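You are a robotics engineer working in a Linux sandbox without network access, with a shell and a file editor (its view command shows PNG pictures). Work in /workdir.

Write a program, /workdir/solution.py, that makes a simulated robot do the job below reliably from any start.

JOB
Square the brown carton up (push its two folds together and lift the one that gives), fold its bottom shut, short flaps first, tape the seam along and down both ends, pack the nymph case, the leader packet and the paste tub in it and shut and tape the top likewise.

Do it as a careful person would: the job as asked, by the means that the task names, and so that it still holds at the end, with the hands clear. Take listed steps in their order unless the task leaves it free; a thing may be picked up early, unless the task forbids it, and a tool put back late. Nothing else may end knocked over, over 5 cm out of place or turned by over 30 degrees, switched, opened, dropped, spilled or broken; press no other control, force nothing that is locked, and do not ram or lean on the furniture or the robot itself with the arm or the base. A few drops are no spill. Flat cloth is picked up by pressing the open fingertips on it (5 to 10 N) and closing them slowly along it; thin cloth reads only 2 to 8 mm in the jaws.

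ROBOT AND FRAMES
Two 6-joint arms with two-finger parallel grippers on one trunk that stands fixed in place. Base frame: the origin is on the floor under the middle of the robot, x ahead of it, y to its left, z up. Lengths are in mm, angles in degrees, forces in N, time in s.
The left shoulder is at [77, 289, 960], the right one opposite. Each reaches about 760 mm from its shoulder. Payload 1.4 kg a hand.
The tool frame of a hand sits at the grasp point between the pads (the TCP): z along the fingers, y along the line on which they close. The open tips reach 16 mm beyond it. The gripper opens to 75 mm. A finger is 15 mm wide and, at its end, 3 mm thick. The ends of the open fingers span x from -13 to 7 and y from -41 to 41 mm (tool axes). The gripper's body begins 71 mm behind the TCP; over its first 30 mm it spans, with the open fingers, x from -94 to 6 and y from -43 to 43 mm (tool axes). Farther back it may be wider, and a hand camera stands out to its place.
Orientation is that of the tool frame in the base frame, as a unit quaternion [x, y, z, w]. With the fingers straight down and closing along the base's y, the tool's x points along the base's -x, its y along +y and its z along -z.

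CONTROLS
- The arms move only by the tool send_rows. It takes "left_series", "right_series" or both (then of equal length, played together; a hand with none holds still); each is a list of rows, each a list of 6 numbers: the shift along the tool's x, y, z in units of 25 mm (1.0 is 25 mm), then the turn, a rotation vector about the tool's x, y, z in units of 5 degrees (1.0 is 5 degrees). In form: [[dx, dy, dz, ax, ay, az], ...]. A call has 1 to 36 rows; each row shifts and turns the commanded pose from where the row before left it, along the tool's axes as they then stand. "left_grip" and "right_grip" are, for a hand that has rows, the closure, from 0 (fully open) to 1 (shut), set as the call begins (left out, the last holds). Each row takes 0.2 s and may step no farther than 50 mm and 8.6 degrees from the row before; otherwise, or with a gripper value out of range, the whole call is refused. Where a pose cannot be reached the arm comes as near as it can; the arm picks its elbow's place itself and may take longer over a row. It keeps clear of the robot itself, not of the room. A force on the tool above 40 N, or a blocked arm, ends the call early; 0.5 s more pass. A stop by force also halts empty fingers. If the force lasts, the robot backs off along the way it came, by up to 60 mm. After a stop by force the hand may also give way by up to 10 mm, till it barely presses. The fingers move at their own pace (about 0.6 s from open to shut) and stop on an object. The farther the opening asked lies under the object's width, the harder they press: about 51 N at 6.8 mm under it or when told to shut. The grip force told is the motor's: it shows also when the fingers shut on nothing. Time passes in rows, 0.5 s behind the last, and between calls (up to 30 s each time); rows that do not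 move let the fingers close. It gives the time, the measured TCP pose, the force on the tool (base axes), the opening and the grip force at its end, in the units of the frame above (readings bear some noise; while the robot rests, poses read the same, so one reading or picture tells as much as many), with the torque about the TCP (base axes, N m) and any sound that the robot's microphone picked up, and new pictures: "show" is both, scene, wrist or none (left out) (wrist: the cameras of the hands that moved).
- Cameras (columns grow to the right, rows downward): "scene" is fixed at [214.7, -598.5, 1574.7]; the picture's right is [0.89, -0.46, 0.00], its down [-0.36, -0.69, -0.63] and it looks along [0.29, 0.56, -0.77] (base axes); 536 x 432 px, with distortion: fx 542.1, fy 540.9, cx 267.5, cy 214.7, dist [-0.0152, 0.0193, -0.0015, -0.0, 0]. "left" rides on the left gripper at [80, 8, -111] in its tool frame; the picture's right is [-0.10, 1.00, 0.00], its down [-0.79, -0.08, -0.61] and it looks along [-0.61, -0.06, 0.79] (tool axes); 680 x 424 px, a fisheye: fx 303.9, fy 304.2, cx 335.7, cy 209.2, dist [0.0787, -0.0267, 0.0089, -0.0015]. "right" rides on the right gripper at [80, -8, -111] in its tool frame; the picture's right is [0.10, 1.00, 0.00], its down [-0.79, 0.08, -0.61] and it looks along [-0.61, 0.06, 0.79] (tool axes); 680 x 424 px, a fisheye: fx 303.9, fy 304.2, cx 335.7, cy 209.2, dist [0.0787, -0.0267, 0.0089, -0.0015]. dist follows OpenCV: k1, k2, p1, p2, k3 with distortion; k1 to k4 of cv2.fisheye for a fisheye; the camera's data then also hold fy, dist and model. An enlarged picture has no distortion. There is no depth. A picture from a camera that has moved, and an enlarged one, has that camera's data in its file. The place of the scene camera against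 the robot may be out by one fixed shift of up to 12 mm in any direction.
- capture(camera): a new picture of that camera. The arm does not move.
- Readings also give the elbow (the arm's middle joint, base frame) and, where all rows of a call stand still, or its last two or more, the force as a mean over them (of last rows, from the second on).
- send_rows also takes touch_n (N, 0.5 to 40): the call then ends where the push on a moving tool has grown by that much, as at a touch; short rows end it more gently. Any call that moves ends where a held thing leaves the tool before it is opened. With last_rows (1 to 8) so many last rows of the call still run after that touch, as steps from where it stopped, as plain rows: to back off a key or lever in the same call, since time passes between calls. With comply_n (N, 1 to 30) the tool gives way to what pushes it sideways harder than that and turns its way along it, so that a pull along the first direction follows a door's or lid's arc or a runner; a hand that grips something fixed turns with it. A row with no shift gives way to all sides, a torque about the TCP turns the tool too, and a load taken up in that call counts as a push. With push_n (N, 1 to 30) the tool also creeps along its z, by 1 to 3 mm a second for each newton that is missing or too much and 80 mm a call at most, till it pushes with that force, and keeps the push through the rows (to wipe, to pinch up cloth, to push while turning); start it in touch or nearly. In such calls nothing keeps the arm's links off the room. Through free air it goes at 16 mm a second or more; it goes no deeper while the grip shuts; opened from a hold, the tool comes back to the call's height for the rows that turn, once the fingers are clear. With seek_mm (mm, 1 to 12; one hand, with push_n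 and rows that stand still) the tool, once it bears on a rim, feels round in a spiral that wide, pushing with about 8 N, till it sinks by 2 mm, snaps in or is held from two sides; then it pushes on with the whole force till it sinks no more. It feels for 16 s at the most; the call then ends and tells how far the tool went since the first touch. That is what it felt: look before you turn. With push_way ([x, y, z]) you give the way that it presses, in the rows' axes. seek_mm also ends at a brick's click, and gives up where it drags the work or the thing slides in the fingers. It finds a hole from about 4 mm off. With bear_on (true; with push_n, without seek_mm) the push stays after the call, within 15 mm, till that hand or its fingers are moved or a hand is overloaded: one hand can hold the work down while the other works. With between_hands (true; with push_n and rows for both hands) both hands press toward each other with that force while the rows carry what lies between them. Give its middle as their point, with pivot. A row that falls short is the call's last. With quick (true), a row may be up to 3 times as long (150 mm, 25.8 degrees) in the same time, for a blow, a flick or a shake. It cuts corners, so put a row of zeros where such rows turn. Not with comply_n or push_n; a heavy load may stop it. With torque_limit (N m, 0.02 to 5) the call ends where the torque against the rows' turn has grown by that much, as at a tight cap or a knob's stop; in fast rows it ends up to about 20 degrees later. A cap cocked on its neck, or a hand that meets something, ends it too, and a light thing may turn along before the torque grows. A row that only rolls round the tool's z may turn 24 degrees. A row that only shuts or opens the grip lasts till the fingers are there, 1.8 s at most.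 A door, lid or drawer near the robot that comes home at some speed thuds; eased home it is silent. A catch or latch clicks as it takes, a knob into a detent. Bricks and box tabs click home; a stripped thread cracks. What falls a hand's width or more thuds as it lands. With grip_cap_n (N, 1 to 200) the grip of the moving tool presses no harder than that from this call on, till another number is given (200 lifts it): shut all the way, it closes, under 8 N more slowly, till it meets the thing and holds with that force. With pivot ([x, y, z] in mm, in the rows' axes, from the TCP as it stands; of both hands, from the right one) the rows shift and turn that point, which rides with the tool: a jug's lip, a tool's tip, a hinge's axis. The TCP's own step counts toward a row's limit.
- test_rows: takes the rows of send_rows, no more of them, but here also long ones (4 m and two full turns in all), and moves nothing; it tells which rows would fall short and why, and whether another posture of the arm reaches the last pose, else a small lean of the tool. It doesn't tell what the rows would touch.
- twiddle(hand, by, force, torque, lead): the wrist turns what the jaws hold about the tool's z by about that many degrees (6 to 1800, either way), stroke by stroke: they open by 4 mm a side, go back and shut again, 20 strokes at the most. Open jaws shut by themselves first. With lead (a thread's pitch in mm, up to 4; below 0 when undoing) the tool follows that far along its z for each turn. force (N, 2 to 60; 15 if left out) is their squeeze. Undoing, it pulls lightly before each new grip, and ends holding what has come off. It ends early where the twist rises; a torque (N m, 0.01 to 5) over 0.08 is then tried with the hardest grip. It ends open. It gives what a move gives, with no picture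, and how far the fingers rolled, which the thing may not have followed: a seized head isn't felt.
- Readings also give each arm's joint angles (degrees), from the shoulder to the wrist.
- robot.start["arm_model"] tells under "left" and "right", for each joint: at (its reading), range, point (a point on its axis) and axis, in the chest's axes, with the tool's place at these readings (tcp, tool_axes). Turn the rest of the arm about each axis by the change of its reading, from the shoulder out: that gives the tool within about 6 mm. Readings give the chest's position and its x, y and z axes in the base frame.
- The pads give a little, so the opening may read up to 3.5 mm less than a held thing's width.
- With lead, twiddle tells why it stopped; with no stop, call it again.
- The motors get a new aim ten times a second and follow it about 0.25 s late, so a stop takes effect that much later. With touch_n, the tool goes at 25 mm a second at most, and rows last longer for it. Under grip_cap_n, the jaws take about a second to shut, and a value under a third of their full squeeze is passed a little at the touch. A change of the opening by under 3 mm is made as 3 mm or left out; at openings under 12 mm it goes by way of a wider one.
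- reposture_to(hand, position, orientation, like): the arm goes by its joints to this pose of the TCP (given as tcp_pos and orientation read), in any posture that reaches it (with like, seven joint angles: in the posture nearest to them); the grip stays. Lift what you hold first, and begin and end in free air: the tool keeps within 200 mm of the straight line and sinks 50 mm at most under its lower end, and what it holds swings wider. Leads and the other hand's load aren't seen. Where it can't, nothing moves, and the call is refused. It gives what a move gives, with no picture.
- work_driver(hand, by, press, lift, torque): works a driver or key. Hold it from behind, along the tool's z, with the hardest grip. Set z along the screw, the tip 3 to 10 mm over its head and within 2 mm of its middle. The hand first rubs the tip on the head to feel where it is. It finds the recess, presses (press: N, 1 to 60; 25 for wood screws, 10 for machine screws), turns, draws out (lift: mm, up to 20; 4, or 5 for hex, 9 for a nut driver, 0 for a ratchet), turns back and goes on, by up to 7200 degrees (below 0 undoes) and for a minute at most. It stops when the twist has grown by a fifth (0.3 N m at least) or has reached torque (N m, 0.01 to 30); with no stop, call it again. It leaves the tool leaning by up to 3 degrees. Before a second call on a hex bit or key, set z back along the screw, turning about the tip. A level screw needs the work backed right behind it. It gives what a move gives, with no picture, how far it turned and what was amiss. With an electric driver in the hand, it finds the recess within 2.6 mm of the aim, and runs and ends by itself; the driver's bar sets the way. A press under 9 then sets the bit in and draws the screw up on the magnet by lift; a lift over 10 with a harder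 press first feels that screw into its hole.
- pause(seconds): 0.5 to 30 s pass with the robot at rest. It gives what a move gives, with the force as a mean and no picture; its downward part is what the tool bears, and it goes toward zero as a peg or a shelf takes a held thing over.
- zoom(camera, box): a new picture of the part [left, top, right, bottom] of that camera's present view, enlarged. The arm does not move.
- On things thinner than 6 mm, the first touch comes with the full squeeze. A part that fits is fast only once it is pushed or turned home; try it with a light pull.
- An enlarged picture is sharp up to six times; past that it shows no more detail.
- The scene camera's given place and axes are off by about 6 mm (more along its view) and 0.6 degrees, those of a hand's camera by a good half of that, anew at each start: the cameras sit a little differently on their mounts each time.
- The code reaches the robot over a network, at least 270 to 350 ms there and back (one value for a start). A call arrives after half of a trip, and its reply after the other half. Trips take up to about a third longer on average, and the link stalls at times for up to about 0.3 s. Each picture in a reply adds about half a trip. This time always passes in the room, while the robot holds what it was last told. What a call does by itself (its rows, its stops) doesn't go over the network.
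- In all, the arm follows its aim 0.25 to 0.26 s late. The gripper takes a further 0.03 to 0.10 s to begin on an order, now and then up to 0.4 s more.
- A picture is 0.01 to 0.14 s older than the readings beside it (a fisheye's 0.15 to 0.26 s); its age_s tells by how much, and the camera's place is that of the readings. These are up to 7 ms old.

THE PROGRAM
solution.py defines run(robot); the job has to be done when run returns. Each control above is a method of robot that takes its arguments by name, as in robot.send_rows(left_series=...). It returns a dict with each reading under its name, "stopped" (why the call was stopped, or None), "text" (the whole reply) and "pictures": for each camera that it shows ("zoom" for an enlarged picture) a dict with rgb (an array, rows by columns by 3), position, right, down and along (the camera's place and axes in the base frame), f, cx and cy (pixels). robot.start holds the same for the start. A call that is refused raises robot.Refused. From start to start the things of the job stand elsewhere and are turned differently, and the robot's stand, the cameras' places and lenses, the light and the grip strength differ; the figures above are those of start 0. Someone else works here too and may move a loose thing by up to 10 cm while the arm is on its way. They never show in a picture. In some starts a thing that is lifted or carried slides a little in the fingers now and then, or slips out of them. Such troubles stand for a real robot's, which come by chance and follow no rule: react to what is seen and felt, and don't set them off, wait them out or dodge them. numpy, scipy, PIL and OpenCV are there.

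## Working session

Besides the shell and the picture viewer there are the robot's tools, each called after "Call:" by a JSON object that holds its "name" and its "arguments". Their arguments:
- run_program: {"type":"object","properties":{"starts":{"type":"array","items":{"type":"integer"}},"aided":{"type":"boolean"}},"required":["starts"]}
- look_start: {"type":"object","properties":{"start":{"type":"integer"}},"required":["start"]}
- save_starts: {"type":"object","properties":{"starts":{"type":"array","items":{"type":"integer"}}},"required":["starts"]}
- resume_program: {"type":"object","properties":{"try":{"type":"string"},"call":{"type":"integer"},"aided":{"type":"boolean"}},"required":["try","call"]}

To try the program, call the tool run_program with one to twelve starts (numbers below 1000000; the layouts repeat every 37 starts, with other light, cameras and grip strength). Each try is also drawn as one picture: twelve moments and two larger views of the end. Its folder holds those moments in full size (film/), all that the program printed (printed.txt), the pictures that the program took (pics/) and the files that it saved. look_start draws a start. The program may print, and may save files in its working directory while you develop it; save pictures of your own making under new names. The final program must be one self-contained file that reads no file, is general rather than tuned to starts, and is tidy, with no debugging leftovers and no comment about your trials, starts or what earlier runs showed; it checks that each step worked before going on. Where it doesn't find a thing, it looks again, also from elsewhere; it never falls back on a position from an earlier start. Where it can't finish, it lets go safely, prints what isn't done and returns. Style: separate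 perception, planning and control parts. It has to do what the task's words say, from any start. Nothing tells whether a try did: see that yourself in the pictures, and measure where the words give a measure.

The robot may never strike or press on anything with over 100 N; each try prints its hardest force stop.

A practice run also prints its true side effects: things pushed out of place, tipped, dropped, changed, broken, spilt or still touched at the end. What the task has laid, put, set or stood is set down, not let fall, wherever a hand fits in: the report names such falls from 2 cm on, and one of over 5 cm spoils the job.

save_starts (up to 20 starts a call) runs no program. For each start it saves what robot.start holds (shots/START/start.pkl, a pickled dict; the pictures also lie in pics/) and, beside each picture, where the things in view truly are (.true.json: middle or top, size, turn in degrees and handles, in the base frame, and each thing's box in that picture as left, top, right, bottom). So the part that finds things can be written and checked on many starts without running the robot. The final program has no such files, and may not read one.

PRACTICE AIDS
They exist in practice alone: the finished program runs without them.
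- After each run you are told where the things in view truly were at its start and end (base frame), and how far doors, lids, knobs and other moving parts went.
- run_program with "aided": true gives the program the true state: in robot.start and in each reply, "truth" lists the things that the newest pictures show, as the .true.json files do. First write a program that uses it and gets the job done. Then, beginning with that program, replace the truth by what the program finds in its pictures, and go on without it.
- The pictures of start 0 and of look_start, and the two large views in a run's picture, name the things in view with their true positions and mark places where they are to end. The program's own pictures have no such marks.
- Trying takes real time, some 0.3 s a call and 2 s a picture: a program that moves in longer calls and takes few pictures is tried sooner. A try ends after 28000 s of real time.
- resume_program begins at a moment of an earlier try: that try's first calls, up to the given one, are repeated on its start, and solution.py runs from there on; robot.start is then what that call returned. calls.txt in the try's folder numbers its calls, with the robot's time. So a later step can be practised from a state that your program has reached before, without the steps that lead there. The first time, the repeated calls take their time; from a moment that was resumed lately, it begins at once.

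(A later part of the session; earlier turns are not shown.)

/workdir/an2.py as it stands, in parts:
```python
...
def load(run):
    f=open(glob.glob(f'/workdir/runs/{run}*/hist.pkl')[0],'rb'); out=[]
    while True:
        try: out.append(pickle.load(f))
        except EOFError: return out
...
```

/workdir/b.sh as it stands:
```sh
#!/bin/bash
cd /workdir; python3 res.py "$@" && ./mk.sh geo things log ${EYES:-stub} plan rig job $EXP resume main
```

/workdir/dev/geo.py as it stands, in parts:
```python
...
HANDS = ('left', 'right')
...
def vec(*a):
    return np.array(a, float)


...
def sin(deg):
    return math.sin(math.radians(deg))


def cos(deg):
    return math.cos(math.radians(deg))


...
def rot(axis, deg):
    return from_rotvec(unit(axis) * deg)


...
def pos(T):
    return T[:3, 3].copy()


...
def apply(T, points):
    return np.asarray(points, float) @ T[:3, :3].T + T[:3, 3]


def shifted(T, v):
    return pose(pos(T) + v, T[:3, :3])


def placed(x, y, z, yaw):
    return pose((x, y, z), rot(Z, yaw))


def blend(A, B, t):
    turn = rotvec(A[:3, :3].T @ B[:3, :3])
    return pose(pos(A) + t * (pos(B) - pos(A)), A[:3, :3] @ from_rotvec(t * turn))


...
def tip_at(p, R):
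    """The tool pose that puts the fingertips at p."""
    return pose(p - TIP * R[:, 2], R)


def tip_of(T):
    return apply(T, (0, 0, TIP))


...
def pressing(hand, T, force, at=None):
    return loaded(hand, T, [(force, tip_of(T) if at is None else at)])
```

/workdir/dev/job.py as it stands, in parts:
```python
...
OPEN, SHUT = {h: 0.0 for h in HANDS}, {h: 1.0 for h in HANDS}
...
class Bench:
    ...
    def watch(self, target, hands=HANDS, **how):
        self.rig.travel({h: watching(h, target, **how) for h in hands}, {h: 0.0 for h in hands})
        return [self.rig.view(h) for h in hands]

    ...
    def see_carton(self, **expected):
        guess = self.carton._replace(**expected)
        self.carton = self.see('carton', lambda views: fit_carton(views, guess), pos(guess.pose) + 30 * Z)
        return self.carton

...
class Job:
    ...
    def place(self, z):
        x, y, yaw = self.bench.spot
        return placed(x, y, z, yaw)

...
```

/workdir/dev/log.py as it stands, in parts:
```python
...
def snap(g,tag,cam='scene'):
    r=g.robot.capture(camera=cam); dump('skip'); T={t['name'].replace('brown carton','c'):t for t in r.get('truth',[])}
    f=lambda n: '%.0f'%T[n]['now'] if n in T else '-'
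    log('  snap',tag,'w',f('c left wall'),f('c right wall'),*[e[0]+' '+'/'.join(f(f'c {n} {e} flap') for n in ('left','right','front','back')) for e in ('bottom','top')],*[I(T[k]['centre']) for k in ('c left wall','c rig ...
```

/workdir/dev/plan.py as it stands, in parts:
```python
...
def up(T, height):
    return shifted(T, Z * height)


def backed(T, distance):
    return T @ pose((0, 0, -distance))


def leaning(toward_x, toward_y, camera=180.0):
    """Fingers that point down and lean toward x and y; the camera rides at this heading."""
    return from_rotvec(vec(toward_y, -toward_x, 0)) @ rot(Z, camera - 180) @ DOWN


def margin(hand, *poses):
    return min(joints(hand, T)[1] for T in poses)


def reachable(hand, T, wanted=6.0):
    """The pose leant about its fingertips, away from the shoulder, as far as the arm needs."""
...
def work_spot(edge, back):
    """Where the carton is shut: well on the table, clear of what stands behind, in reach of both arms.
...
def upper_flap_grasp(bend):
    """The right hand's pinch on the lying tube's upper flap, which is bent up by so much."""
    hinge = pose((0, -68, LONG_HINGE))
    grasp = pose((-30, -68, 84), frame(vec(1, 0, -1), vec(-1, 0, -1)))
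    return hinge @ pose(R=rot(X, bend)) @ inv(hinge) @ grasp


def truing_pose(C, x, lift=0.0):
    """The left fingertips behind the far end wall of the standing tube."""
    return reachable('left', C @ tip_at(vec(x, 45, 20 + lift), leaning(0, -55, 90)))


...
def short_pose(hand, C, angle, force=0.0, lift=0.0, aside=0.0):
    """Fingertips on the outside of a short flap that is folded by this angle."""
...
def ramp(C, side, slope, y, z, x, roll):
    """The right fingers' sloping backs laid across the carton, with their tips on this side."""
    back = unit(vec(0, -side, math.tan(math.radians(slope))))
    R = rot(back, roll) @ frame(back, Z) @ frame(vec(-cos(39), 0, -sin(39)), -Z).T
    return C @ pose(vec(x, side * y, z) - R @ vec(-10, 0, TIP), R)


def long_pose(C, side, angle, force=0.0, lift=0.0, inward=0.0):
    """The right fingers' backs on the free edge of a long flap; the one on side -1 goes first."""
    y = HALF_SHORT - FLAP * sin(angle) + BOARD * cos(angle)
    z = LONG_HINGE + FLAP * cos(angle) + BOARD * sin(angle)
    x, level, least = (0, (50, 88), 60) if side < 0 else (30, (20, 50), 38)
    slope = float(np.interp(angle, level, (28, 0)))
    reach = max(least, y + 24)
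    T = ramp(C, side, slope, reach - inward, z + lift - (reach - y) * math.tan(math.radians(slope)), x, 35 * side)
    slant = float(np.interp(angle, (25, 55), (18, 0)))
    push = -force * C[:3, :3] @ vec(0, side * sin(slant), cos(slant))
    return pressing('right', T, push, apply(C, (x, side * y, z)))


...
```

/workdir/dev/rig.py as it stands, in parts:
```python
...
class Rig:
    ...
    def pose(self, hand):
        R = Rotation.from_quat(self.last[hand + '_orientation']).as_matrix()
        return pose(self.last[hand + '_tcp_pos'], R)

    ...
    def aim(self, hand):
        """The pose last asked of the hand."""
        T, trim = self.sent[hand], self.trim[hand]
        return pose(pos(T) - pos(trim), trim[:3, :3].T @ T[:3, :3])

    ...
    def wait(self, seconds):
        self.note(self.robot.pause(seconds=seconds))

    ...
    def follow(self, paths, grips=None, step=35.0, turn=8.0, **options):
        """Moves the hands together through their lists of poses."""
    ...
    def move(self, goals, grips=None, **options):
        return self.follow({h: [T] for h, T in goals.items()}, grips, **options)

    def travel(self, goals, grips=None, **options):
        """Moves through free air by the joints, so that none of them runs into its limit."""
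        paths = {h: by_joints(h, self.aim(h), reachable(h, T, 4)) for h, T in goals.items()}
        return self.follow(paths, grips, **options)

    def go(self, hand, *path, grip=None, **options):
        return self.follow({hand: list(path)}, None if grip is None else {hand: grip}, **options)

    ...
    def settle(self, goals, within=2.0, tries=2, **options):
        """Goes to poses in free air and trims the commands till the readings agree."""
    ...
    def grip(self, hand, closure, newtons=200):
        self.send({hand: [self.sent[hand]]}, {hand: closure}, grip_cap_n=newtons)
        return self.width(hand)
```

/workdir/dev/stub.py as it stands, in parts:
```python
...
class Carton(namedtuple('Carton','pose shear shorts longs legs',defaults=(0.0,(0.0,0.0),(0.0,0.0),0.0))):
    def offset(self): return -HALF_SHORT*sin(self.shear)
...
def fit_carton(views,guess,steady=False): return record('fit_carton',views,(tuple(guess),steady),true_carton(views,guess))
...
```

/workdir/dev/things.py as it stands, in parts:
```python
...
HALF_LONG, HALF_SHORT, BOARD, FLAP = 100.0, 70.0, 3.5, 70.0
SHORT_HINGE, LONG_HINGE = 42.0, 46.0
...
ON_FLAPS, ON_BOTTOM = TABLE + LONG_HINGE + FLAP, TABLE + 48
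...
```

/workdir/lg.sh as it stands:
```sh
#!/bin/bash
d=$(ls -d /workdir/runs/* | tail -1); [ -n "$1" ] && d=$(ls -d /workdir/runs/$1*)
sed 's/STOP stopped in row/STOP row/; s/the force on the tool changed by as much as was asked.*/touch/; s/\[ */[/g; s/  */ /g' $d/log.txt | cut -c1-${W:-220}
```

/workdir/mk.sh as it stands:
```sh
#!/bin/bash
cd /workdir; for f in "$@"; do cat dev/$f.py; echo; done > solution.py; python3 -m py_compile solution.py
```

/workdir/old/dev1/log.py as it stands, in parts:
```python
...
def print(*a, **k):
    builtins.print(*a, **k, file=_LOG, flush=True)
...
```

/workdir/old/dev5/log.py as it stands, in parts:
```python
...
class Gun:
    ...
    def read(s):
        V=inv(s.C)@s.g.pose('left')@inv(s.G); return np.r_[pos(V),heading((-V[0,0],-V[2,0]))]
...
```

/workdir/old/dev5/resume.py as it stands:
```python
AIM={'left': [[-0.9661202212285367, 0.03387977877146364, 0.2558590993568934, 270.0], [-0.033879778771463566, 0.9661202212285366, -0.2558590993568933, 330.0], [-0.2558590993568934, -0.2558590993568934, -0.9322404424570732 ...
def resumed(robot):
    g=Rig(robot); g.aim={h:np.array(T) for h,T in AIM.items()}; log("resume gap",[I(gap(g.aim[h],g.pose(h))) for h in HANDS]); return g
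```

View /workdir/runs/067_start10/film.png

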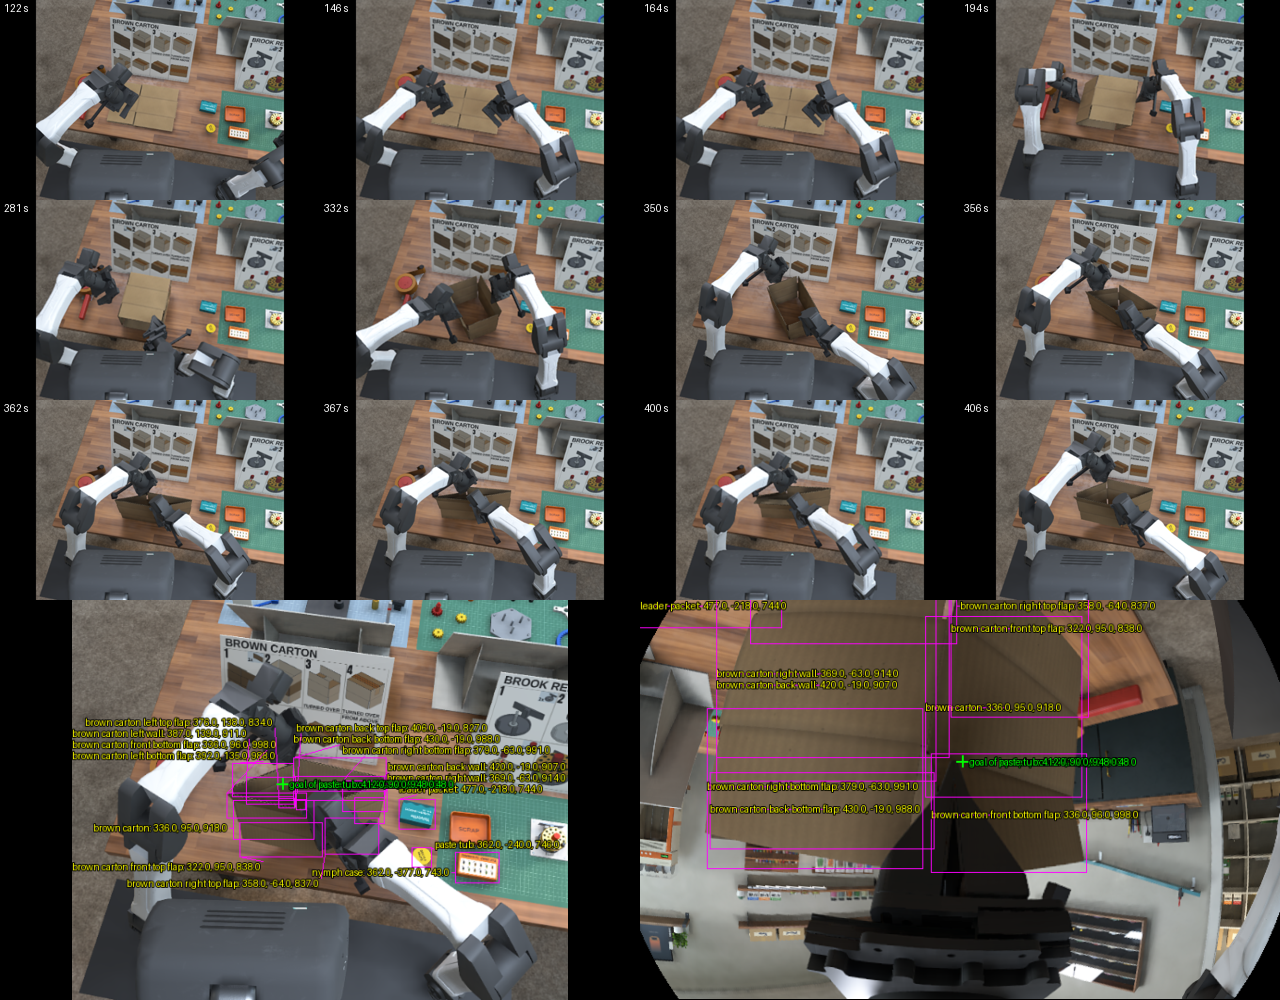

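```bash
cd /workdir
cat > dev/exp.py <<'E'
def experiment(job):
    rig, bench = job.rig, job.bench
    L, C = bench.carton.pose @ pose((bench.carton.offset(), 0, 0)), job.place(ON_FLAPS)
    grasp = upper_flap_grasp(15)
    entry = pose(pos(upper_flap_grasp(0)), grasp[:3, :3])
    rig.travel({'right': up(L @ backed(entry, 70), 60)}, {'right': 0.2})
    rig.settle({'right': L @ backed(entry, 60)}, tries=1)
    rig.settle({'right': L @ entry}, step=20)
    rig.go('right', L @ grasp, grip=1, step=5, grip_cap_n=200)
    rig.wait(1)
    lifted = shifted(L, vec(0, 10, 50))
    path = [blend(lifted, up(C, 25), t) @ upper_flap_grasp(15 - 15 * t) for t in np.linspace(0, 1, 8)]
    rig.go('right', path[0], step=10)
    rig.go('right', *path, step=20, turn=5)
    rig.settle({'right': up(C, 18) @ upper_flap_grasp(0)}, tries=1)
    rig.go('right', C @ upper_flap_grasp(0), step=8)
    bench.carton = Carton(C, 8.0)
    K = fit_carton(bench.watch(pos(C) + 30 * Z, ('left',)), bench.carton)
    C = K.pose @ pose((K.offset(), 0, 0)); G = rig.aim('right')
    rig.travel({'left': short_pose('left', C, -25, lift=62)}, {'left': 1})
    rig.settle({'left': short_pose('left', C, -35)}, tries=1, step=15)
    snap(rig, 'before')
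    for a in (0,15,30,45,60,80,100,120,140,155):
        f = min(5.5, a / 4) if a < 80 else 4
        T = short_pose('left', C, a, f)
        if rig.move({'left': T, 'right': pressing('right', G, f * cos(a) * C[:3, 0], tip_of(T))}, step=8): break
        snap(rig,a)
    rig.wait(15); snap(rig,'held')
    rig.follow({'left': [short_pose('left', C, a) for a in (130, 105, 80, 55)], 'right':[G]}, step=15)
    rig.move({'left': short_pose('left', C, 55, lift=70)}, step=20)
    snap(rig,'rest')
    rig.grip('right', 0.5)
    rig.go('right', backed(rig.aim('right'), 70), up(backed(rig.aim('right'), 70), 40))
    C = bench.see_carton(pose=C, shear=0.0, shorts=(90.,0.)).pose
    back = lambda x, lift=0, f=0: pressing('left', reachable('left', C @ tip_at(vec(x, 0, 25 + lift), leaning(-25, -25, 90))), -f * C[:3, 0])
    rig.travel({'left': back(122, 90), 'right': short_pose('right', C, -25, lift=62)}, SHUT)
    rig.settle({'left': back(122), 'right': short_pose('right', C, -25)}, tries=1, step=15)
    for a in (0,15,30,45,60,80):
        f = min(5.5, a / 4)
        if rig.move({'left': back(108, 0, f * cos(a)), 'right': short_pose('right', C, a, f)}, step=8): break
        snap(rig,a)
    rig.go('left', back(122), back(122, 55), short_pose('left', C, 70, lift=15), step=15)
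    for a in (90,105,120,135,145,155):
        if rig.move({h: short_pose(h, C, a, 4) for h in HANDS}, step=8): break
        snap(rig,a)
    rig.wait(15); snap(rig,'held')
    rig.follow({h: [short_pose(h, C, a) for a in (130, 105, 80, 55)] for h in HANDS}, step=15)
    rig.move({h: short_pose(h, C, 55, lift=70) for h in HANDS}, step=20)
    snap(rig,'rest')
    bench.see_carton(shorts=(90.,90.))
E
EXP=exp ./b.sh 064 2 3
```

```text
064_start10 ['119', '204.1', 's', 'pause']
```

Call:
{"name": "resume_program", "arguments": {"try": "064_start10", "call": 119, "aided": true}}

```text
start 10: the program ran to its end; ended at 342 s after 86 calls; force stops 0; side effects: none; picture: runs/068_start10/film.png
truly, at the start (base frame, mm): nymph case middle [603.0, -208.0, 743.0], turned 153.0 degrees; brown carton inside top [395.0, 180.0, 803.0], turned -90.0 degrees; leader packet middle [381.0, -120.0, 744.0], turned 108.0 degrees; paste tub middle [294.0, -128.0, 746.0], turned -130.0 degrees; brown carton left bottom flap middle [358.0, 210.0, 738.0], turned to 0.0 degrees (shut 90.0, open 0.0); brown carton front bottom flap middle [354.0, 180.0, 732.0], turned to 0.0 degrees (shut 90.0, open 0.0); brown carton left wall middle [435.0, 210.0, 738.0], turned to 2.0 degrees (shut 90.0, open 0.0); brown carton back bottom flap middle [354.0, 40.0, 741.0], turned to 0.0 degrees (shut 90.0, open 0.0); brown carton back wall middle [435.0, 40.0, 741.0], turned to 178.0 degrees (shut 90.0, open 0.0); brown carton left top flap middle [512.0, 210.0, 738.0], turned to 0.0 degrees (shut 90.0, open 0.0); brown carton front top flap middle [516.0, 180.0, 732.0], turned to 0.0 degrees (shut 90.0, open 0.0); red tape gun middle [454.0, 415.0, 759.0], turned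 0.0 degrees; brown carton back top flap middle [516.0, 40.0, 741.0], turned to 0.0 degrees (shut 90.0, open 0.0); scrap tray middle [460.0, -355.0, 741.0], turned -87.0 degrees; carton leaflet middle [699.0, 110.0, 863.0], turned -90.0 degrees
truly, at the end (base frame, mm): brown carton middle [278.0, 85.0, 846.0], turned -104.0 degrees; nymph case middle [362.0, -377.0, 743.0], turned 89.0 degrees; brown carton inside top [348.0, 67.0, 886.0], turned -104.0 degrees; leader packet middle [477.0, -218.0, 744.0], turned 85.0 degrees; paste tub middle [362.0, -240.0, 746.0], turned -153.0 degrees; brown carton right bottom flap middle [294.0, -71.0, 924.0], turned to -0.3 degrees (shut 90.0, open 0.0); brown carton front bottom flap middle [270.0, 87.0, 926.0], turned to -14.4 degrees (shut 90.0, open 0.0); brown carton left bottom flap middle [343.0, 122.0, 923.0], turned to 6.7 degrees (shut 90.0, open 0.0); brown carton back bottom flap middle [361.0, -31.0, 927.0], turned to 0.9 degrees (shut 90.0, open 0.0); brown carton right wall middle [294.0, -71.0, 846.0], turned to 49.1 degrees (shut 90.0, open 0.0); brown carton left wall middle [347.0, 125.0, 846.0], turned to 49.1 degrees (shut 90.0, open 0.0); brown carton back wall middle [362.0, -31.0, 846.0], turned to 130.9 degrees (shut 90.0, open 0.0); brown carton right top flap middle [290.0, -73.0, 769.0], turned to -6.3 degrees (shut 90.0, open 0.0); brown carton left top flap middle [346.0, 124.0, 769.0], turned to 1.3 degrees (shut 90.0, open 0.0); brown carton front top flap middle [274.0, 86.0, 765.0], turned to -6.5 degrees (shut 90.0, open 0.0); brown carton back top flap middle [357.0, -30.0, 765.0], turned to 8.3 degrees (shut 90.0, open 0.0)
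truly, parts that move: brown carton left bottom flap turns from 90 (shut) to 0 (open) degrees: 0 at the start, -7 to 20.9 on the way, 6.7 at the end; brown carton front bottom flap turns from 90 (shut) to 0 (open) degrees: 0 at the start, -37.8 to 1.2 on the way, -14.4 at the end; brown carton left wall turns from 90 (shut) to 0 (open) degrees: 2 at the start, 2 to 135 on the way, 49.1 at the end; brown carton back bottom flap turns from 90 (shut) to 0 (open) degrees: 0 at the start, -12.6 to 1.2 on the way, 0.9 at the end; brown carton back wall turns from 90 (shut) to 0 (open) degrees: 178 at the start, 45 to 178 on the way, 130.9 at the end; brown carton left top flap turns from 90 (shut) to 0 (open) degrees: 0 at the start, -4.8 to 1.8 on the way, 1.3 at the end; brown carton front top flap turns from 90 (shut) to 0 (open) degrees: 0 at the start, -18.4 to 1.4 on the way, -6.5 at the end; brown carton back top flap turns from 90 (shut) to 0 (open) degrees: 0 at the start, -1.3 to 19.3 on the way, 8.3 at the end
```

```bash
cd /workdir; W=150 ./lg.sh | sed 's/ experiment//'
```

```text
== 2 exp
#209 r 284,25,929 d-2,2,-16 r-2,2,1 F0,-1,1 w60 m21 
#210 r 294,26,871 d1,-3,-12 r-2,1,-1 F-1,0,1 w60 m3 
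#212 r 294,31,885 d1,2,2 r1,-1,0 F0,1,-2 w60 m2 
#213 r 337,73,882 d0,5,10 r4,-1,0 F0,-1,0 w60 m8 
#214 r 338,70,871 d1,2,-1 r0,0,0 F0,2,-4 w60 m12 
#215 r 337,67,869 d0,-1,-3 r-1,0,0 F1,1,-2 w60 m12 
#217 r 342,68,892 d3,0,10 r0,-3,0 F0,1,-1 w2 m14 
#221 r 339,78,930 d0,0,-1 r-1,0,1 F-1,0,-2 w2 m28 
#226 r 394,-28,954 d2,-2,-1 r-2,-1,1 F-2,-1,-1 w2 m63 
#227 r 390,-29,946 d-2,-3,-2 r-3,0,1 F0,0,0 w2 m61 
#228 r 391,-28,944 d-1,-2,-4 r-1,0,0 F1,2,0 w2 m60 
#230 r 392,-26,932 d1,0,2 r0,0,0 F-1,0,2 w2 m57 
#232 watch l 298,183,1066 d6,-3,-6 r-1,-1,0 F0,0,-1 w75 m12 
 > fit_carton 377,48,850 yaw36 sh16 S0,0 L1,-1
#235 l 469,119,995 d3,1,-5 r1,-1,0 F-3,1,-1 w0 m11 
#237 l 489,115,940 d20,-6,7 r-2,-5,0 F0,0,-1 w0 m27 
#238 l 461,123,924 d-8,2,-9 r1,2,0 F-2,1,0 w0 m23 
 snap before w 86 86 b -5/0/1/-2 t 1/-0/-0/-0 451,100,846 285,-17,851
#240 l 440,112,933 d-11,5,-14 r2,3,0 F4,0,0 w0 m23 r 393,-25,932 d2,1,2 r1,-1,0 F0,-2,0 w2 m57 
 snap 0 w 98 98 b -4/0/1/-2 t 1/-0/-0/-0 439,92,847 274,-27,851
#242 l 421,104,934 d-6,7,-14 r3,2,0 F4,-1,1 w0 m22 r 395,-24,932 d-7,-4,-7 r-1,1,1 F0,1,0 w2 m58 
 snap 15 w 110 110 b 0/0/1/-3 t 1/-0/-0/-0 429,84,847 265,-36,850
#244 l 403,98,930 d-10,8,-14 r3,3,0 F4,0,2 w0 m23 r 396,-23,933 d-9,-4,-10 r-2,2,1 F-2,-2,-1 w2 m58 
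 snap 30 w 120 120 b 3/0/1/-4 t 1/-0/-0/-0 426,74,848 261,-45,849
#246 l 395,93,925 d-12,7,-12 r2,4,0 F3,0,2 w0 m26 r 396,-23,933 d-7,-3,-8 r-1,1,1 F-1,-2,-1 w2 m58 
 snap 45 w 124 124 b 6/0/1/-4 t 1/-0/-0/-0 425,69,848 260,-49,849
#248 l 390,91,916 d-14,6,-12 r2,4,0 F5,0,2 w0 m29 r 396,-23,932 d-5,-2,-6 r-1,1,0 F1,0,-2 w2 m57 
 snap 60 w 126 126 b 8/0/1/-3 t 1/-0/-0/-0 424,66,847 259,-52,849
#250 l 390,89,906 d-15,7,-10 r2,5,0 F4,3,4 w0 m34 r 395,-24,931 d1,1,-1 r1,0,-1 F-1,-3,-1 w2 m57 
 snap 80 w 128 128 b 8/0/1/-3 t 1/-0/-1/0 422,61,846 257,-56,849
#251 l 393,88,893 d-13,7,-8 r2,4,0 F3,3,6 w0 m37 r 394,-25,930 d5,3,3 r2,-1,-1 F0,-2,-1 w2 m57 
 snap 100 w 134 134 b 7/0/1/-3 t 1/-0/-1/1 421,54,846 256,-64,849
#253 l 399,83,889 d-13,0,1 r-1,4,0 F-3,9,19 w0 m40 r 396,-28,929 d12,3,6 r2,-2,-3 F1,-5,0 w3 m57 
 snap 120 w 135 135 b 7/0/1/-3 t -1/-0/-5/4 423,49,846 257,-67,847
#255 l 409,85,878 d-13,-3,2 r-2,4,0 F-4,11,20 w0 m43 r 396,-31,928 d16,3,9 r3,-3,-4 F3,-6,-2 w3 m57 
 snap 140 w 135 135 b 7/0/1/-3 t -3/-0/-6/8 425,46,846 258,-68,846
#257 l 420,89,870 d-12,-4,1 r-2,4,0 F-5,9,18 w0 m44 r 396,-32,928 d19,4,10 r3,-4,-4 F4,-5,-3 w3 m57 
 snap 155 w 135 135 b 6/0/1/-3 t -4/-0/-5/9 427,45,846 257,-66,846
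 snap held w 135 135 b 5/0/1/-2 t -5/-0/-4/10 427,43,846 257,-66,846
#276 l 407,92,923 d-12,7,-13 r2,3,1 F0,2,-1 w0 m30 r 392,-28,929 d0,-2,-1 r0,0,-1 F0,-1,5 w2 m57 
#278 l 411,90,995 d-10,4,-12 r2,3,0 F-3,1,-1 w0 m14 
 snap rest w 91 91 b 2/0/1/-1 t -1/-0/-1/-1 444,97,848 277,-20,848
#280 r 391,-26,930 d-1,1,0 r1,0,0 F-1,-1,0 w38 m57 
#282 r 357,-48,1022 d5,8,3 r2,-1,0 F0,1,-1 w38 m59 
#284 watch l 266,178,1065 d-13,2,-11 r1,4,0 F1,0,2 w75 m7 r 284,-94,1077 d5,8,2 r2,-1,-1 F-2,-1,-2 w75 m16 
 > fit_carton 360,40,846 yaw35 sh-1 S2,0 L1,-1
#288 l 445,130,961 d-16,10,-13 r3,4,1 F-5,0,-1 w0 m6 r 246,-40,992 d-3,-1,-4 r-1,1,1 F1,1,0 w0 m50 
#290 l 444,126,875 d-17,6,-9 r2,4,0 F0,-1,2 w0 m21 r 246,-39,935 d-2,0,0 r0,0,1 F0,0,1 w0 m37 
#291 l 459,122,877 d-2,3,-7 r1,1,0 F0,1,-1 w0 m23 r 248,-38,933 d0,1,-1 r0,0,0 F-1,-1,-1 w0 m38 
#292 l 450,113,878 d0,2,-6 r1,1,0 F3,-1,0 w0 m26 r 265,-28,942 d2,1,-1 r1,0,-1 F0,-2,-1 w0 m42 
 snap 0 w 91 91 b 2/0/1/-1 t -1/-0/-1/-1 443,99,846 277,-19,846
#294 l 446,112,879 d9,5,-9 r2,-2,-1 F3,1,-1 w0 m23 r 276,-22,942 d-2,-6,-8 r-1,1,-1 F-3,-3,0 w0 m44 
 snap 15 w 70 70 b 2/2/1/-1 t -1/-0/-1/-1 441,98,846 329,-72,847
#296 l 441,110,881 d8,4,-8 r1,-2,-1 F4,1,0 w0 m23 r 287,-14,940 d-1,-4,-6 r0,1,-1 F-2,-4,0 w0 m45 
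 snap 30 w 60 60 b 2/3/1/-1 t -1/-0/-1/-1 438,97,846 329,-75,847
#298 l 441,110,881 d5,3,-7 r1,-1,0 F1,2,0 w0 m23 r 292,-12,932 d0,-3,-3 r0,0,-1 F-3,-2,1 w0 m46 
 snap 45 w 55 55 b 2/4/1/-1 t -1/-0/-1/-1 437,98,846 330,-75,846
#300 l 444,110,882 d4,1,-4 r1,0,0 F-2,1,0 w0 m24 r 295,-10,920 d0,-2,-3 r0,0,-1 F-2,-3,2 w0 m47 
 snap 60 w 54 54 b 3/5/1/-1 t -1/-0/-1/-1 438,100,846 332,-74,846
#302 l 447,110,881 d1,-1,-4 r0,0,0 F6,1,1 w0 m25 r 298,-10,906 d2,0,2 r1,-1,-1 F-5,-4,10 w0 m46 
 snap 80 w 53 53 b 3/5/0/-1 t -1/-0/-1/-0 439,103,846 337,-73,846
#306 l 413,84,936 d4,1,-4 r0,0,-1 F4,-1,1 w0 m35 
#307 l 406,84,907 d4,0,1 r0,-1,-1 F1,1,4 w0 m41 r 304,-4,901 d5,3,1 r1,-2,-1 F-3,-3,2 w0 m50 
 snap 90 w 22 22 b 5/3/-3/-2 t -1/-0/0/-1 372,126,846 341,-73,846
#309 l 405,86,897 d0,2,2 r0,0,-1 F3,5,13 w0 m44 r 311,0,898 d13,8,9 r3,-4,-1 F-5,-5,9 w0 m56 
 snap 105 w 19 19 b 4/3/-2/-2 t -1/-0/-2/0 362,137,846 360,-64,846
#311 l 408,88,894 d-2,2,9 r-1,1,-1 F2,8,28 w0 m46 r 320,0,896 d26,11,16 r4,-7,-3 F-4,-9,19 w0 m61 
 snap 120 w 14 14 b 4/2/-3/-2 t -1/-2/-8/3 366,138,846 374,-63,846
#313 l 415,89,889 d-2,0,12 r-1,0,-1 F-1,5,30 w0 m48 r 322,-2,890 d33,12,19 r4,-9,-3 F-1,-10,22 w0 m57 
 snap 135 w 14 14 b 17/1/-17/-1 t -1/-16/-18/18 385,140,843 400,-61,843
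#315 l 418,88,884 d-5,-4,13 r-1,1,1 F-4,3,32 w0 m49 r 313,-9,878 d28,9,13 r3,-7,-3 F0,-6,16 w0 m58 
 snap 145 w 14 14 b 19/1/-18/-1 t -1/-17/-18/19 387,140,842 401,-61,843
#317 l 420,90,882 d-10,-5,15 r-2,3,2 F-4,3,37 w0 m50 r 309,-8,874 d29,13,14 r4,-8,-3 F-1,-7,17 w0 m59 
 snap 155 w 14 14 b 20/1/-23/0 t -0/-17/-18/19 388,141,842 402,-60,844
 snap held w 13 13 b 21/-0/-38/1 t 2/-17/-18/19 391,142,842 409,-59,844
#336 l 419,86,932 d4,-1,-2 r0,-1,1 F-2,0,-2 w0 m36 r 296,-2,930 d2,5,-1 r2,0,-1 F1,0,-1 w0 m47 
#338 l 420,86,1001 d5,-1,-3 r0,-1,0 F-3,0,-2 w0 m20 r 300,2,1002 d6,9,1 r2,-1,0 F1,0,-1 w0 m60 
 snap rest w 47 47 b 7/-0/-14/1 t 1/-6/-7/8 380,120,853 334,-78,853
#341 watch l 281,176,1070 d4,-3,-2 r-1,0,0 F1,-1,2 w75 m10 r 285,-92,1073 d8,7,1 r2,-2,-2 F-2,-1,-3 w75 m17 
 > fit_carton 320,27,846 yaw75 sh41 S7,0 L-14,1
== done
```

```bash
cd /workdir
python3 - <<'E'
import json,glob
d=json.load(open(glob.glob('shots/10/pics/*scene*.true.json')[0]))
d=d if isinstance(d,list) else d.get('things',d)
for t in d:
    if 'carton' in t['name']: print(t['name'],t.get('size'),t['centre'])
E
cat > k17.py <<'E'
exec(''.join(open(f'dev/{n}.py').read() for n in ('geo','things','plan')))
np.set_printoptions(precision=0,suppress=True)
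def edge_pose(hand,C,end,angle,roll=0,turn=0):
    E=C@pose(R=rot(Z,-90*end))
    y=HALF_LONG-FLAP*sin(angle)+BOARD*cos(angle); z=SHORT_HINGE+FLAP*cos(angle)+BOARD*sin(angle)
    slope=float(np.interp(angle,(45,78),(28,10)))
    return ramp(E,1,slope,y+24,z-24*math.tan(math.radians(slope)),0,roll)
for dx in (-50,0,50,100):
    x,y,yaw=work_spot(275+dx,585+dx); C=placed(x,y,ON_FLAPS,yaw)
    for hand in HANDS:
        for end in (1,-1):
            print(dx,hand,end,[[round(margin(hand,up(edge_pose(hand,C,end,a,r),l))) for a,l in ((0,30),(0,0),(45,0),(75,0))] for r in (-15,0,15)])
E
python3 k17.py
```

```text
-50 left 1 [[-8, 0, 4, 12], [9, 9, 17, 27], [16, 16, 24, 30]]
-50 left -1 [[24, 31, 32, 33], [8, 14, 16, 17], [-9, -2, 0, 0]]
-50 right 1 [[-46, -46, -45, -45], [-52, -52, -51, -51], [-58, -58, -57, -56]]
-50 right -1 [[-13, -6, -13, -42], [-8, -1, -6, -33], [-6, 1, -4, -32]]
0 left 1 [[-17, -6, 0, 11], [5, 5, 12, 21], [12, 12, 19, 24]]
0 left -1 [[21, 28, 29, 27], [4, 11, 12, 10], [-15, -7, -6, -9]]
0 right 1 [[-46, -46, -45, -45], [-52, -52, -51, -51], [-58, -58, -57, -56]]
0 right -1 [[-16, -8, -18, -52], [-10, -2, -10, -44], [-8, 0, -7, -39]]
50 left 1 [[-23, -20, -6, 10], [-2, 1, 7, 15], [8, 8, 14, 18]]
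50 left -1 [[17, 24, 24, 20], [-1, 6, 7, 1], [-28, -15, -15, -29]]
50 right 1 [[-46, -46, -45, -45], [-53, -52, -51, -51], [-58, -58, -57, -56]]
50 right -1 [[-20, -11, -26, -65], [-13, -5, -17, -57], [-10, -2, -12, -52]]
100 left 1 [[-62, -49, -22, 4], [-29, -15, 1, 7], [2, 2, 7, 10]]
100 left -1 [[10, 17, 16, 4], [-15, -3, -7, -21], [-31, -28, -27, -48]]
100 right 1 [[-63, -50, -45, -45], [-73, -60, -51, -51], [-78, -65, -57, -57]]
100 right -1 [[-32, -18, -28, -87], [-21, -10, -22, -78], [-17, -7, -22, -74]]Traceback (most recent call last):
  File "<stdin>", line 5, in <module>
KeyError: 'centre'
```

```bash
cd /workdir; python3 - <<'E'
import json,glob
d=json.load(open(glob.glob('shots/10/pics/*scene*.true.json')[0]))
d=d if isinstance(d,list) else d.get('things',d)
for t in d:
    if 'carton' in t['name']: print({k:v for k,v in t.items() if k not in('box',)})
E
```

```text
{'name': 'brown carton inside', 'top': [395.0, 180.0, 803.0], 'size': [188.0, 128.0], 'yaw': -90.0}
{'name': 'brown carton left bottom flap', 'centre': [358.0, 210.0, 738.0], 'handles': [[330.0, 188.0, 739.0]], 'moves': 'turns', 'axis': [0.0, -1.0, 0.03], 'pivot': [393.0, 210.0, 738.0], 'now': 0.0, 'shut_open': [90.0, 0.0]}
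{'name': 'brown carton front bottom flap', 'centre': [354.0, 180.0, 732.0], 'handles': [[326.0, 212.0, 732.0]], 'moves': 'turns', 'axis': [0.0, 1.0, 0.0], 'pivot': [389.0, 180.0, 732.0], 'now': 0.0, 'shut_open': [90.0, 0.0]}
{'name': 'brown carton left wall', 'centre': [435.0, 210.0, 738.0], 'moves': 'turns', 'axis': [-1.0, 0.0, 0.0], 'pivot': [435.0, 140.0, 739.0], 'now': 2.0, 'shut_open': [90.0, 0.0]}
{'name': 'brown carton back bottom flap', 'centre': [354.0, 40.0, 741.0], 'handles': [[326.0, 8.0, 741.0]], 'moves': 'turns', 'axis': [0.0, -1.0, 0.0], 'pivot': [389.0, 40.0, 741.0], 'now': 0.0, 'shut_open': [90.0, 0.0]}
{'name': 'brown carton back wall', 'centre': [435.0, 40.0, 741.0], 'moves': 'turns', 'axis': [-1.0, 0.0, 0.0], 'pivot': [435.0, -60.0, 739.0], 'now': 178.0, 'shut_open': [90.0, 0.0]}
{'name': 'brown carton left top flap', 'centre': [512.0, 210.0, 738.0], 'handles': [[540.0, 210.0, 738.0]], 'moves': 'turns', 'axis': [0.0, 1.0, -0.03], 'pivot': [477.0, 210.0, 738.0], 'now': 0.0, 'shut_open': [90.0, 0.0]}
{'name': 'brown carton front top flap', 'centre': [516.0, 180.0, 732.0], 'handles': [[544.0, 180.0, 732.0]], 'moves': 'turns', 'axis': [0.0, -1.0, 0.0], 'pivot': [481.0, 180.0, 732.0], 'now': 0.0, 'shut_open': [90.0, 0.0]}
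{'name': 'brown carton back top flap', 'centre': [516.0, 40.0, 741.0], 'handles': [[544.0, 40.0, 741.0]], 'moves': 'turns', 'axis': [0.0, 1.0, 0.0], 'pivot': [481.0, 40.0, 741.0], 'now': 0.0, 'shut_open': [90.0, 0.0]}
{'name': 'carton leaflet', 'centre': [699.0, 110.0, 863.0], 'size': [420.0, 193.0, 265.0], 'yaw': -90.0, 'tilt': 0, 'foot_top_z': [730.0, 995.0]}
```

```bash
cd /workdir; cat res.py; python3 - <<'E'
import re
s=open('dev/plan.py').read()
s=s.replace('''def long_pose(''','''def starting_pose(C, end, angle, force=0.0, lift=0.0, inward=0.0):
    """The left fingers' backs on the free edge of the short flap at this end."""
    E = C @ pose(R=rot(Z, -90 * end))
    y = HALF_LONG - FLAP * sin(angle) + BOARD * cos(angle)
    z = SHORT_HINGE + FLAP * cos(angle) + BOARD * sin(angle)
    slope = float(np.interp(angle, (45, 78), (28, 10)))
    T = ramp(E, 1, slope, y + 24 - inward, z + lift - 24 * math.tan(math.radians(slope)), 0, 15 * end)
    slant = float(np.interp(angle, (25, 55), (15, 0)))
    return pressing('left', T, -force * E[:3, :3] @ vec(0, sin(slant), cos(slant)), apply(E, (0, y, z)))


def long_pose(''')
open('dev/plan.py','w').write(s)
E
cat > dev/exp.py <<'E'
def experiment(job):
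    rig, bench = job.rig, job.bench
    C = job.place(ON_FLAPS); bench.carton=Carton(C)
    rig.travel({'left': truing_pose(C, 165, 110)}, {'left': 1})
    rig.go('left', truing_pose(C, 165))
    snap(rig,'before')
    rig.go('left', truing_pose(C, 40), step=8); snap(rig,'max')
    rig.wait(5)
    rig.go('left', truing_pose(C, 140), step=4)
    snap(rig,'after')
    rig.go('left', truing_pose(C, 160, 120))
    rig.grip('right', 0.5)
    rig.go('right', backed(rig.aim('right'), 70), up(backed(rig.aim('right'), 70), 40))
    for end in (1,-1):
        C = bench.see_carton().pose
        rig.travel({'left': starting_pose(C, end, 0, lift=45, inward=-12)}, {'left': 1})
        rig.settle({'left': starting_pose(C, end, 0, lift=22, inward=-12)}, tries=1)
        for a, f in zip((5, 12, 20, 30, 45, 60, 75), (3, 5, 6, 6, 6, 6, 6)):
            if rig.go('left', starting_pose(C, end, a, f, inward=5), step=8): break
            snap(rig,a)
        rig.wait(3)
        rig.go('left', starting_pose(C, end, 60, lift=85), step=15); snap(rig,'rest')
    C = bench.see_carton().pose
    rig.travel({h: short_pose(h, C, 25, lift=55) for h in HANDS}, SHUT)
    rig.settle({h: short_pose(h, C, 20) for h in HANDS}, tries=1, step=15)
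    for a in (45,60,80,100,120,135,145,155):
        if rig.move({h: short_pose(h, C, a, 5 if a<80 else 4) for h in HANDS}, step=8): break
        snap(rig,a)
    rig.wait(15); snap(rig,'held')
    rig.follow({h: [short_pose(h, C, a) for a in (130, 105, 80, 55)] for h in HANDS}, step=15)
    rig.move({h: short_pose(h, C, 55, lift=70) for h in HANDS}, step=20)
    snap(rig,'rest')
    bench.see_carton(shorts=(90.,90.))
E
grep -n " 2[23][0-9]\.[0-9] s" runs/068*/calls.txt | cut -c1-60
```

```text
"""res.py RUN STEP[@CLOCK] [LAST] -> dev/resume.py ; res.py - 0 LAST for a fresh run"""
import sys,glob,pickle
def recs(d):
    f=open(d+'/rec.pkl','rb')
    while True:
        try: yield pickle.load(f)
        except EOFError: return
if __name__=='__main__':
    last=int(sys.argv[3]) if len(sys.argv)>3 else 99; st=''
    if sys.argv[1]!='-':
        d=glob.glob(f'/workdir/runs/{sys.argv[1]}*')[0]; k,_,t=sys.argv[2].partition('@')
        if t:
            for r in recs(d):
                if r[0]=='state':
                    if r[1]['clock']>float(t)+.3: break
                    S=r[1]
                if r[0]=='move':
                    if r[2]['clock']>float(t)+.3: break
                    S['sent']=r[1]
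                    if len(r)>5: S['trim']=r[5]
                if r[0]=='call' and r[4] is not None:
                    if r[1]=='fit_carton': S['bench'].update(carton=r[4],flat=None)
                    if r[1]=='find_gun': S['bench']['gun']=r[4]
            S['k']=int(k); S['clock']=float(t)
        else: S=[r[1] for r in recs(d) if r[0]=='state' and r[1]['k']==int(k)][0]
        st=pickle.dumps(S).hex()
        L=[l.split() for l in open(d+'/calls.txt') if l.split() and l.split()[0].isdigit()]
        print(d.split('/')[-1],min(L,key=lambda l:abs(float(l[1])-S['clock'])))
    open('/workdir/dev/resume.py','w').write(f'STATE={st!r}\nLAST={last}\n')
129:129 220.6 s send_rows
130:130 225.9 s send_rows
131:131 227.0 s send_rows
132:132 228.0 s send_rows
133:133 229.5 s send_rows
134:134 232.0 s send_rows
135:135 232.3 s capture
136:136 234.9 s send_rows
137:137 236.8 s send_rows
138:138 237.9 s send_rows
139:139 238.3 s capture
```

```bash
cd /workdir; EXP=exp ./b.sh 068 2@229.5 3
```

```text
068_start10 ['133', '229.5', 's', 'send_rows']
```

Call:
{"name": "resume_program", "arguments": {"try": "068_start10", "call": 133, "aided": true}}

```text
start 10: the program ran to its end; ended at 355 s after 74 calls; force stops 0; side effects: none; picture: runs/069_start10/film.png
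truly, at the start (base frame, mm): nymph case middle [603.0, -208.0, 743.0], turned 153.0 degrees; brown carton inside top [395.0, 180.0, 803.0], turned -90.0 degrees; leader packet middle [381.0, -120.0, 744.0], turned 108.0 degrees; paste tub middle [294.0, -128.0, 746.0], turned -130.0 degrees; brown carton left bottom flap middle [358.0, 210.0, 738.0], turned to 0.0 degrees (shut 90.0, open 0.0); brown carton front bottom flap middle [354.0, 180.0, 732.0], turned to 0.0 degrees (shut 90.0, open 0.0); brown carton left wall middle [435.0, 210.0, 738.0], turned to 2.0 degrees (shut 90.0, open 0.0); brown carton back bottom flap middle [354.0, 40.0, 741.0], turned to 0.0 degrees (shut 90.0, open 0.0); brown carton back wall middle [435.0, 40.0, 741.0], turned to 178.0 degrees (shut 90.0, open 0.0); brown carton left top flap middle [512.0, 210.0, 738.0], turned to 0.0 degrees (shut 90.0, open 0.0); brown carton front top flap middle [516.0, 180.0, 732.0], turned to 0.0 degrees (shut 90.0, open 0.0); red tape gun middle [454.0, 415.0, 759.0], turned 0.0 degrees; brown carton back top flap middle [516.0, 40.0, 741.0], turned to 0.0 degrees (shut 90.0, open 0.0); scrap tray middle [460.0, -355.0, 741.0], turned -87.0 degrees; carton leaflet middle [699.0, 110.0, 863.0], turned -90.0 degrees
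truly, at the end (base frame, mm): brown carton middle [278.0, 59.0, 846.0], turned -146.0 degrees; nymph case middle [362.0, -377.0, 743.0], turned 89.0 degrees; brown carton inside top [319.0, 0.0, 886.0], turned -146.0 degrees; leader packet middle [477.0, -218.0, 744.0], turned 85.0 degrees; paste tub middle [362.0, -240.0, 746.0], turned -153.0 degrees; brown carton right bottom flap middle [237.0, -55.0, 923.0], turned to 11.2 degrees (shut 90.0, open 0.0); brown carton front bottom flap middle [278.0, 60.0, 928.0], turned to -1.4 degrees (shut 90.0, open 0.0); brown carton back bottom flap middle [354.0, -64.0, 928.0], turned to -1.1 degrees (shut 90.0, open 0.0); brown carton right wall middle [232.0, -59.0, 846.0], turned to 87.2 degrees (shut 90.0, open 0.0); brown carton left bottom flap middle [370.0, 36.0, 884.0], turned to 96.6 degrees (shut 90.0, open 0.0); brown carton back wall middle [353.0, -63.0, 846.0], turned to 92.8 degrees (shut 90.0, open 0.0); brown carton left wall middle [400.0, 55.0, 846.0], turned to 87.2 degrees (shut 90.0, open 0.0); brown carton right top flap middle [231.0, -59.0, 769.0], turned to 0.0 degrees (shut 90.0, open 0.0); brown carton front top flap middle [278.0, 60.0, 765.0], turned to -0.9 degrees (shut 90.0, open 0.0); brown carton back top flap middle [353.0, -63.0, 765.0], turned to 1.4 degrees (shut 90.0, open 0.0); brown carton left top flap middle [400.0, 55.0, 769.0], turned to 1.1 degrees (shut 90.0, open 0.0)
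truly, parts that move: brown carton left bottom flap turns from 90 (shut) to 0 (open) degrees: 0 at the start, -0.1 to 157.9 on the way, 96.6 at the end; brown carton front bottom flap turns from 90 (shut) to 0 (open) degrees: 0 at the start, -1.6 to 1.2 on the way, -1.4 at the end; brown carton left wall turns from 90 (shut) to 0 (open) degrees: 2 at the start, 2 to 118.3 on the way, 87.2 at the end; brown carton back bottom flap turns from 90 (shut) to 0 (open) degrees: 0 at the start, -12.6 to 1.2 on the way, -1.1 at the end; brown carton back wall turns from 90 (shut) to 0 (open) degrees: 178 at the start, 61.7 to 178 on the way, 92.8 at the end; brown carton left top flap turns from 90 (shut) to 0 (open) degrees: 0 at the start, 0 to 1.3 on the way, 1.1 at the end; brown carton front top flap turns from 90 (shut) to 0 (open) degrees: 0 at the start, -0.9 to 1.4 on the way, -0.9 at the end; brown carton back top flap turns from 90 (shut) to 0 (open) degrees: 0 at the start, -0.8 to 4.3 on the way, 1.4 at the end
```

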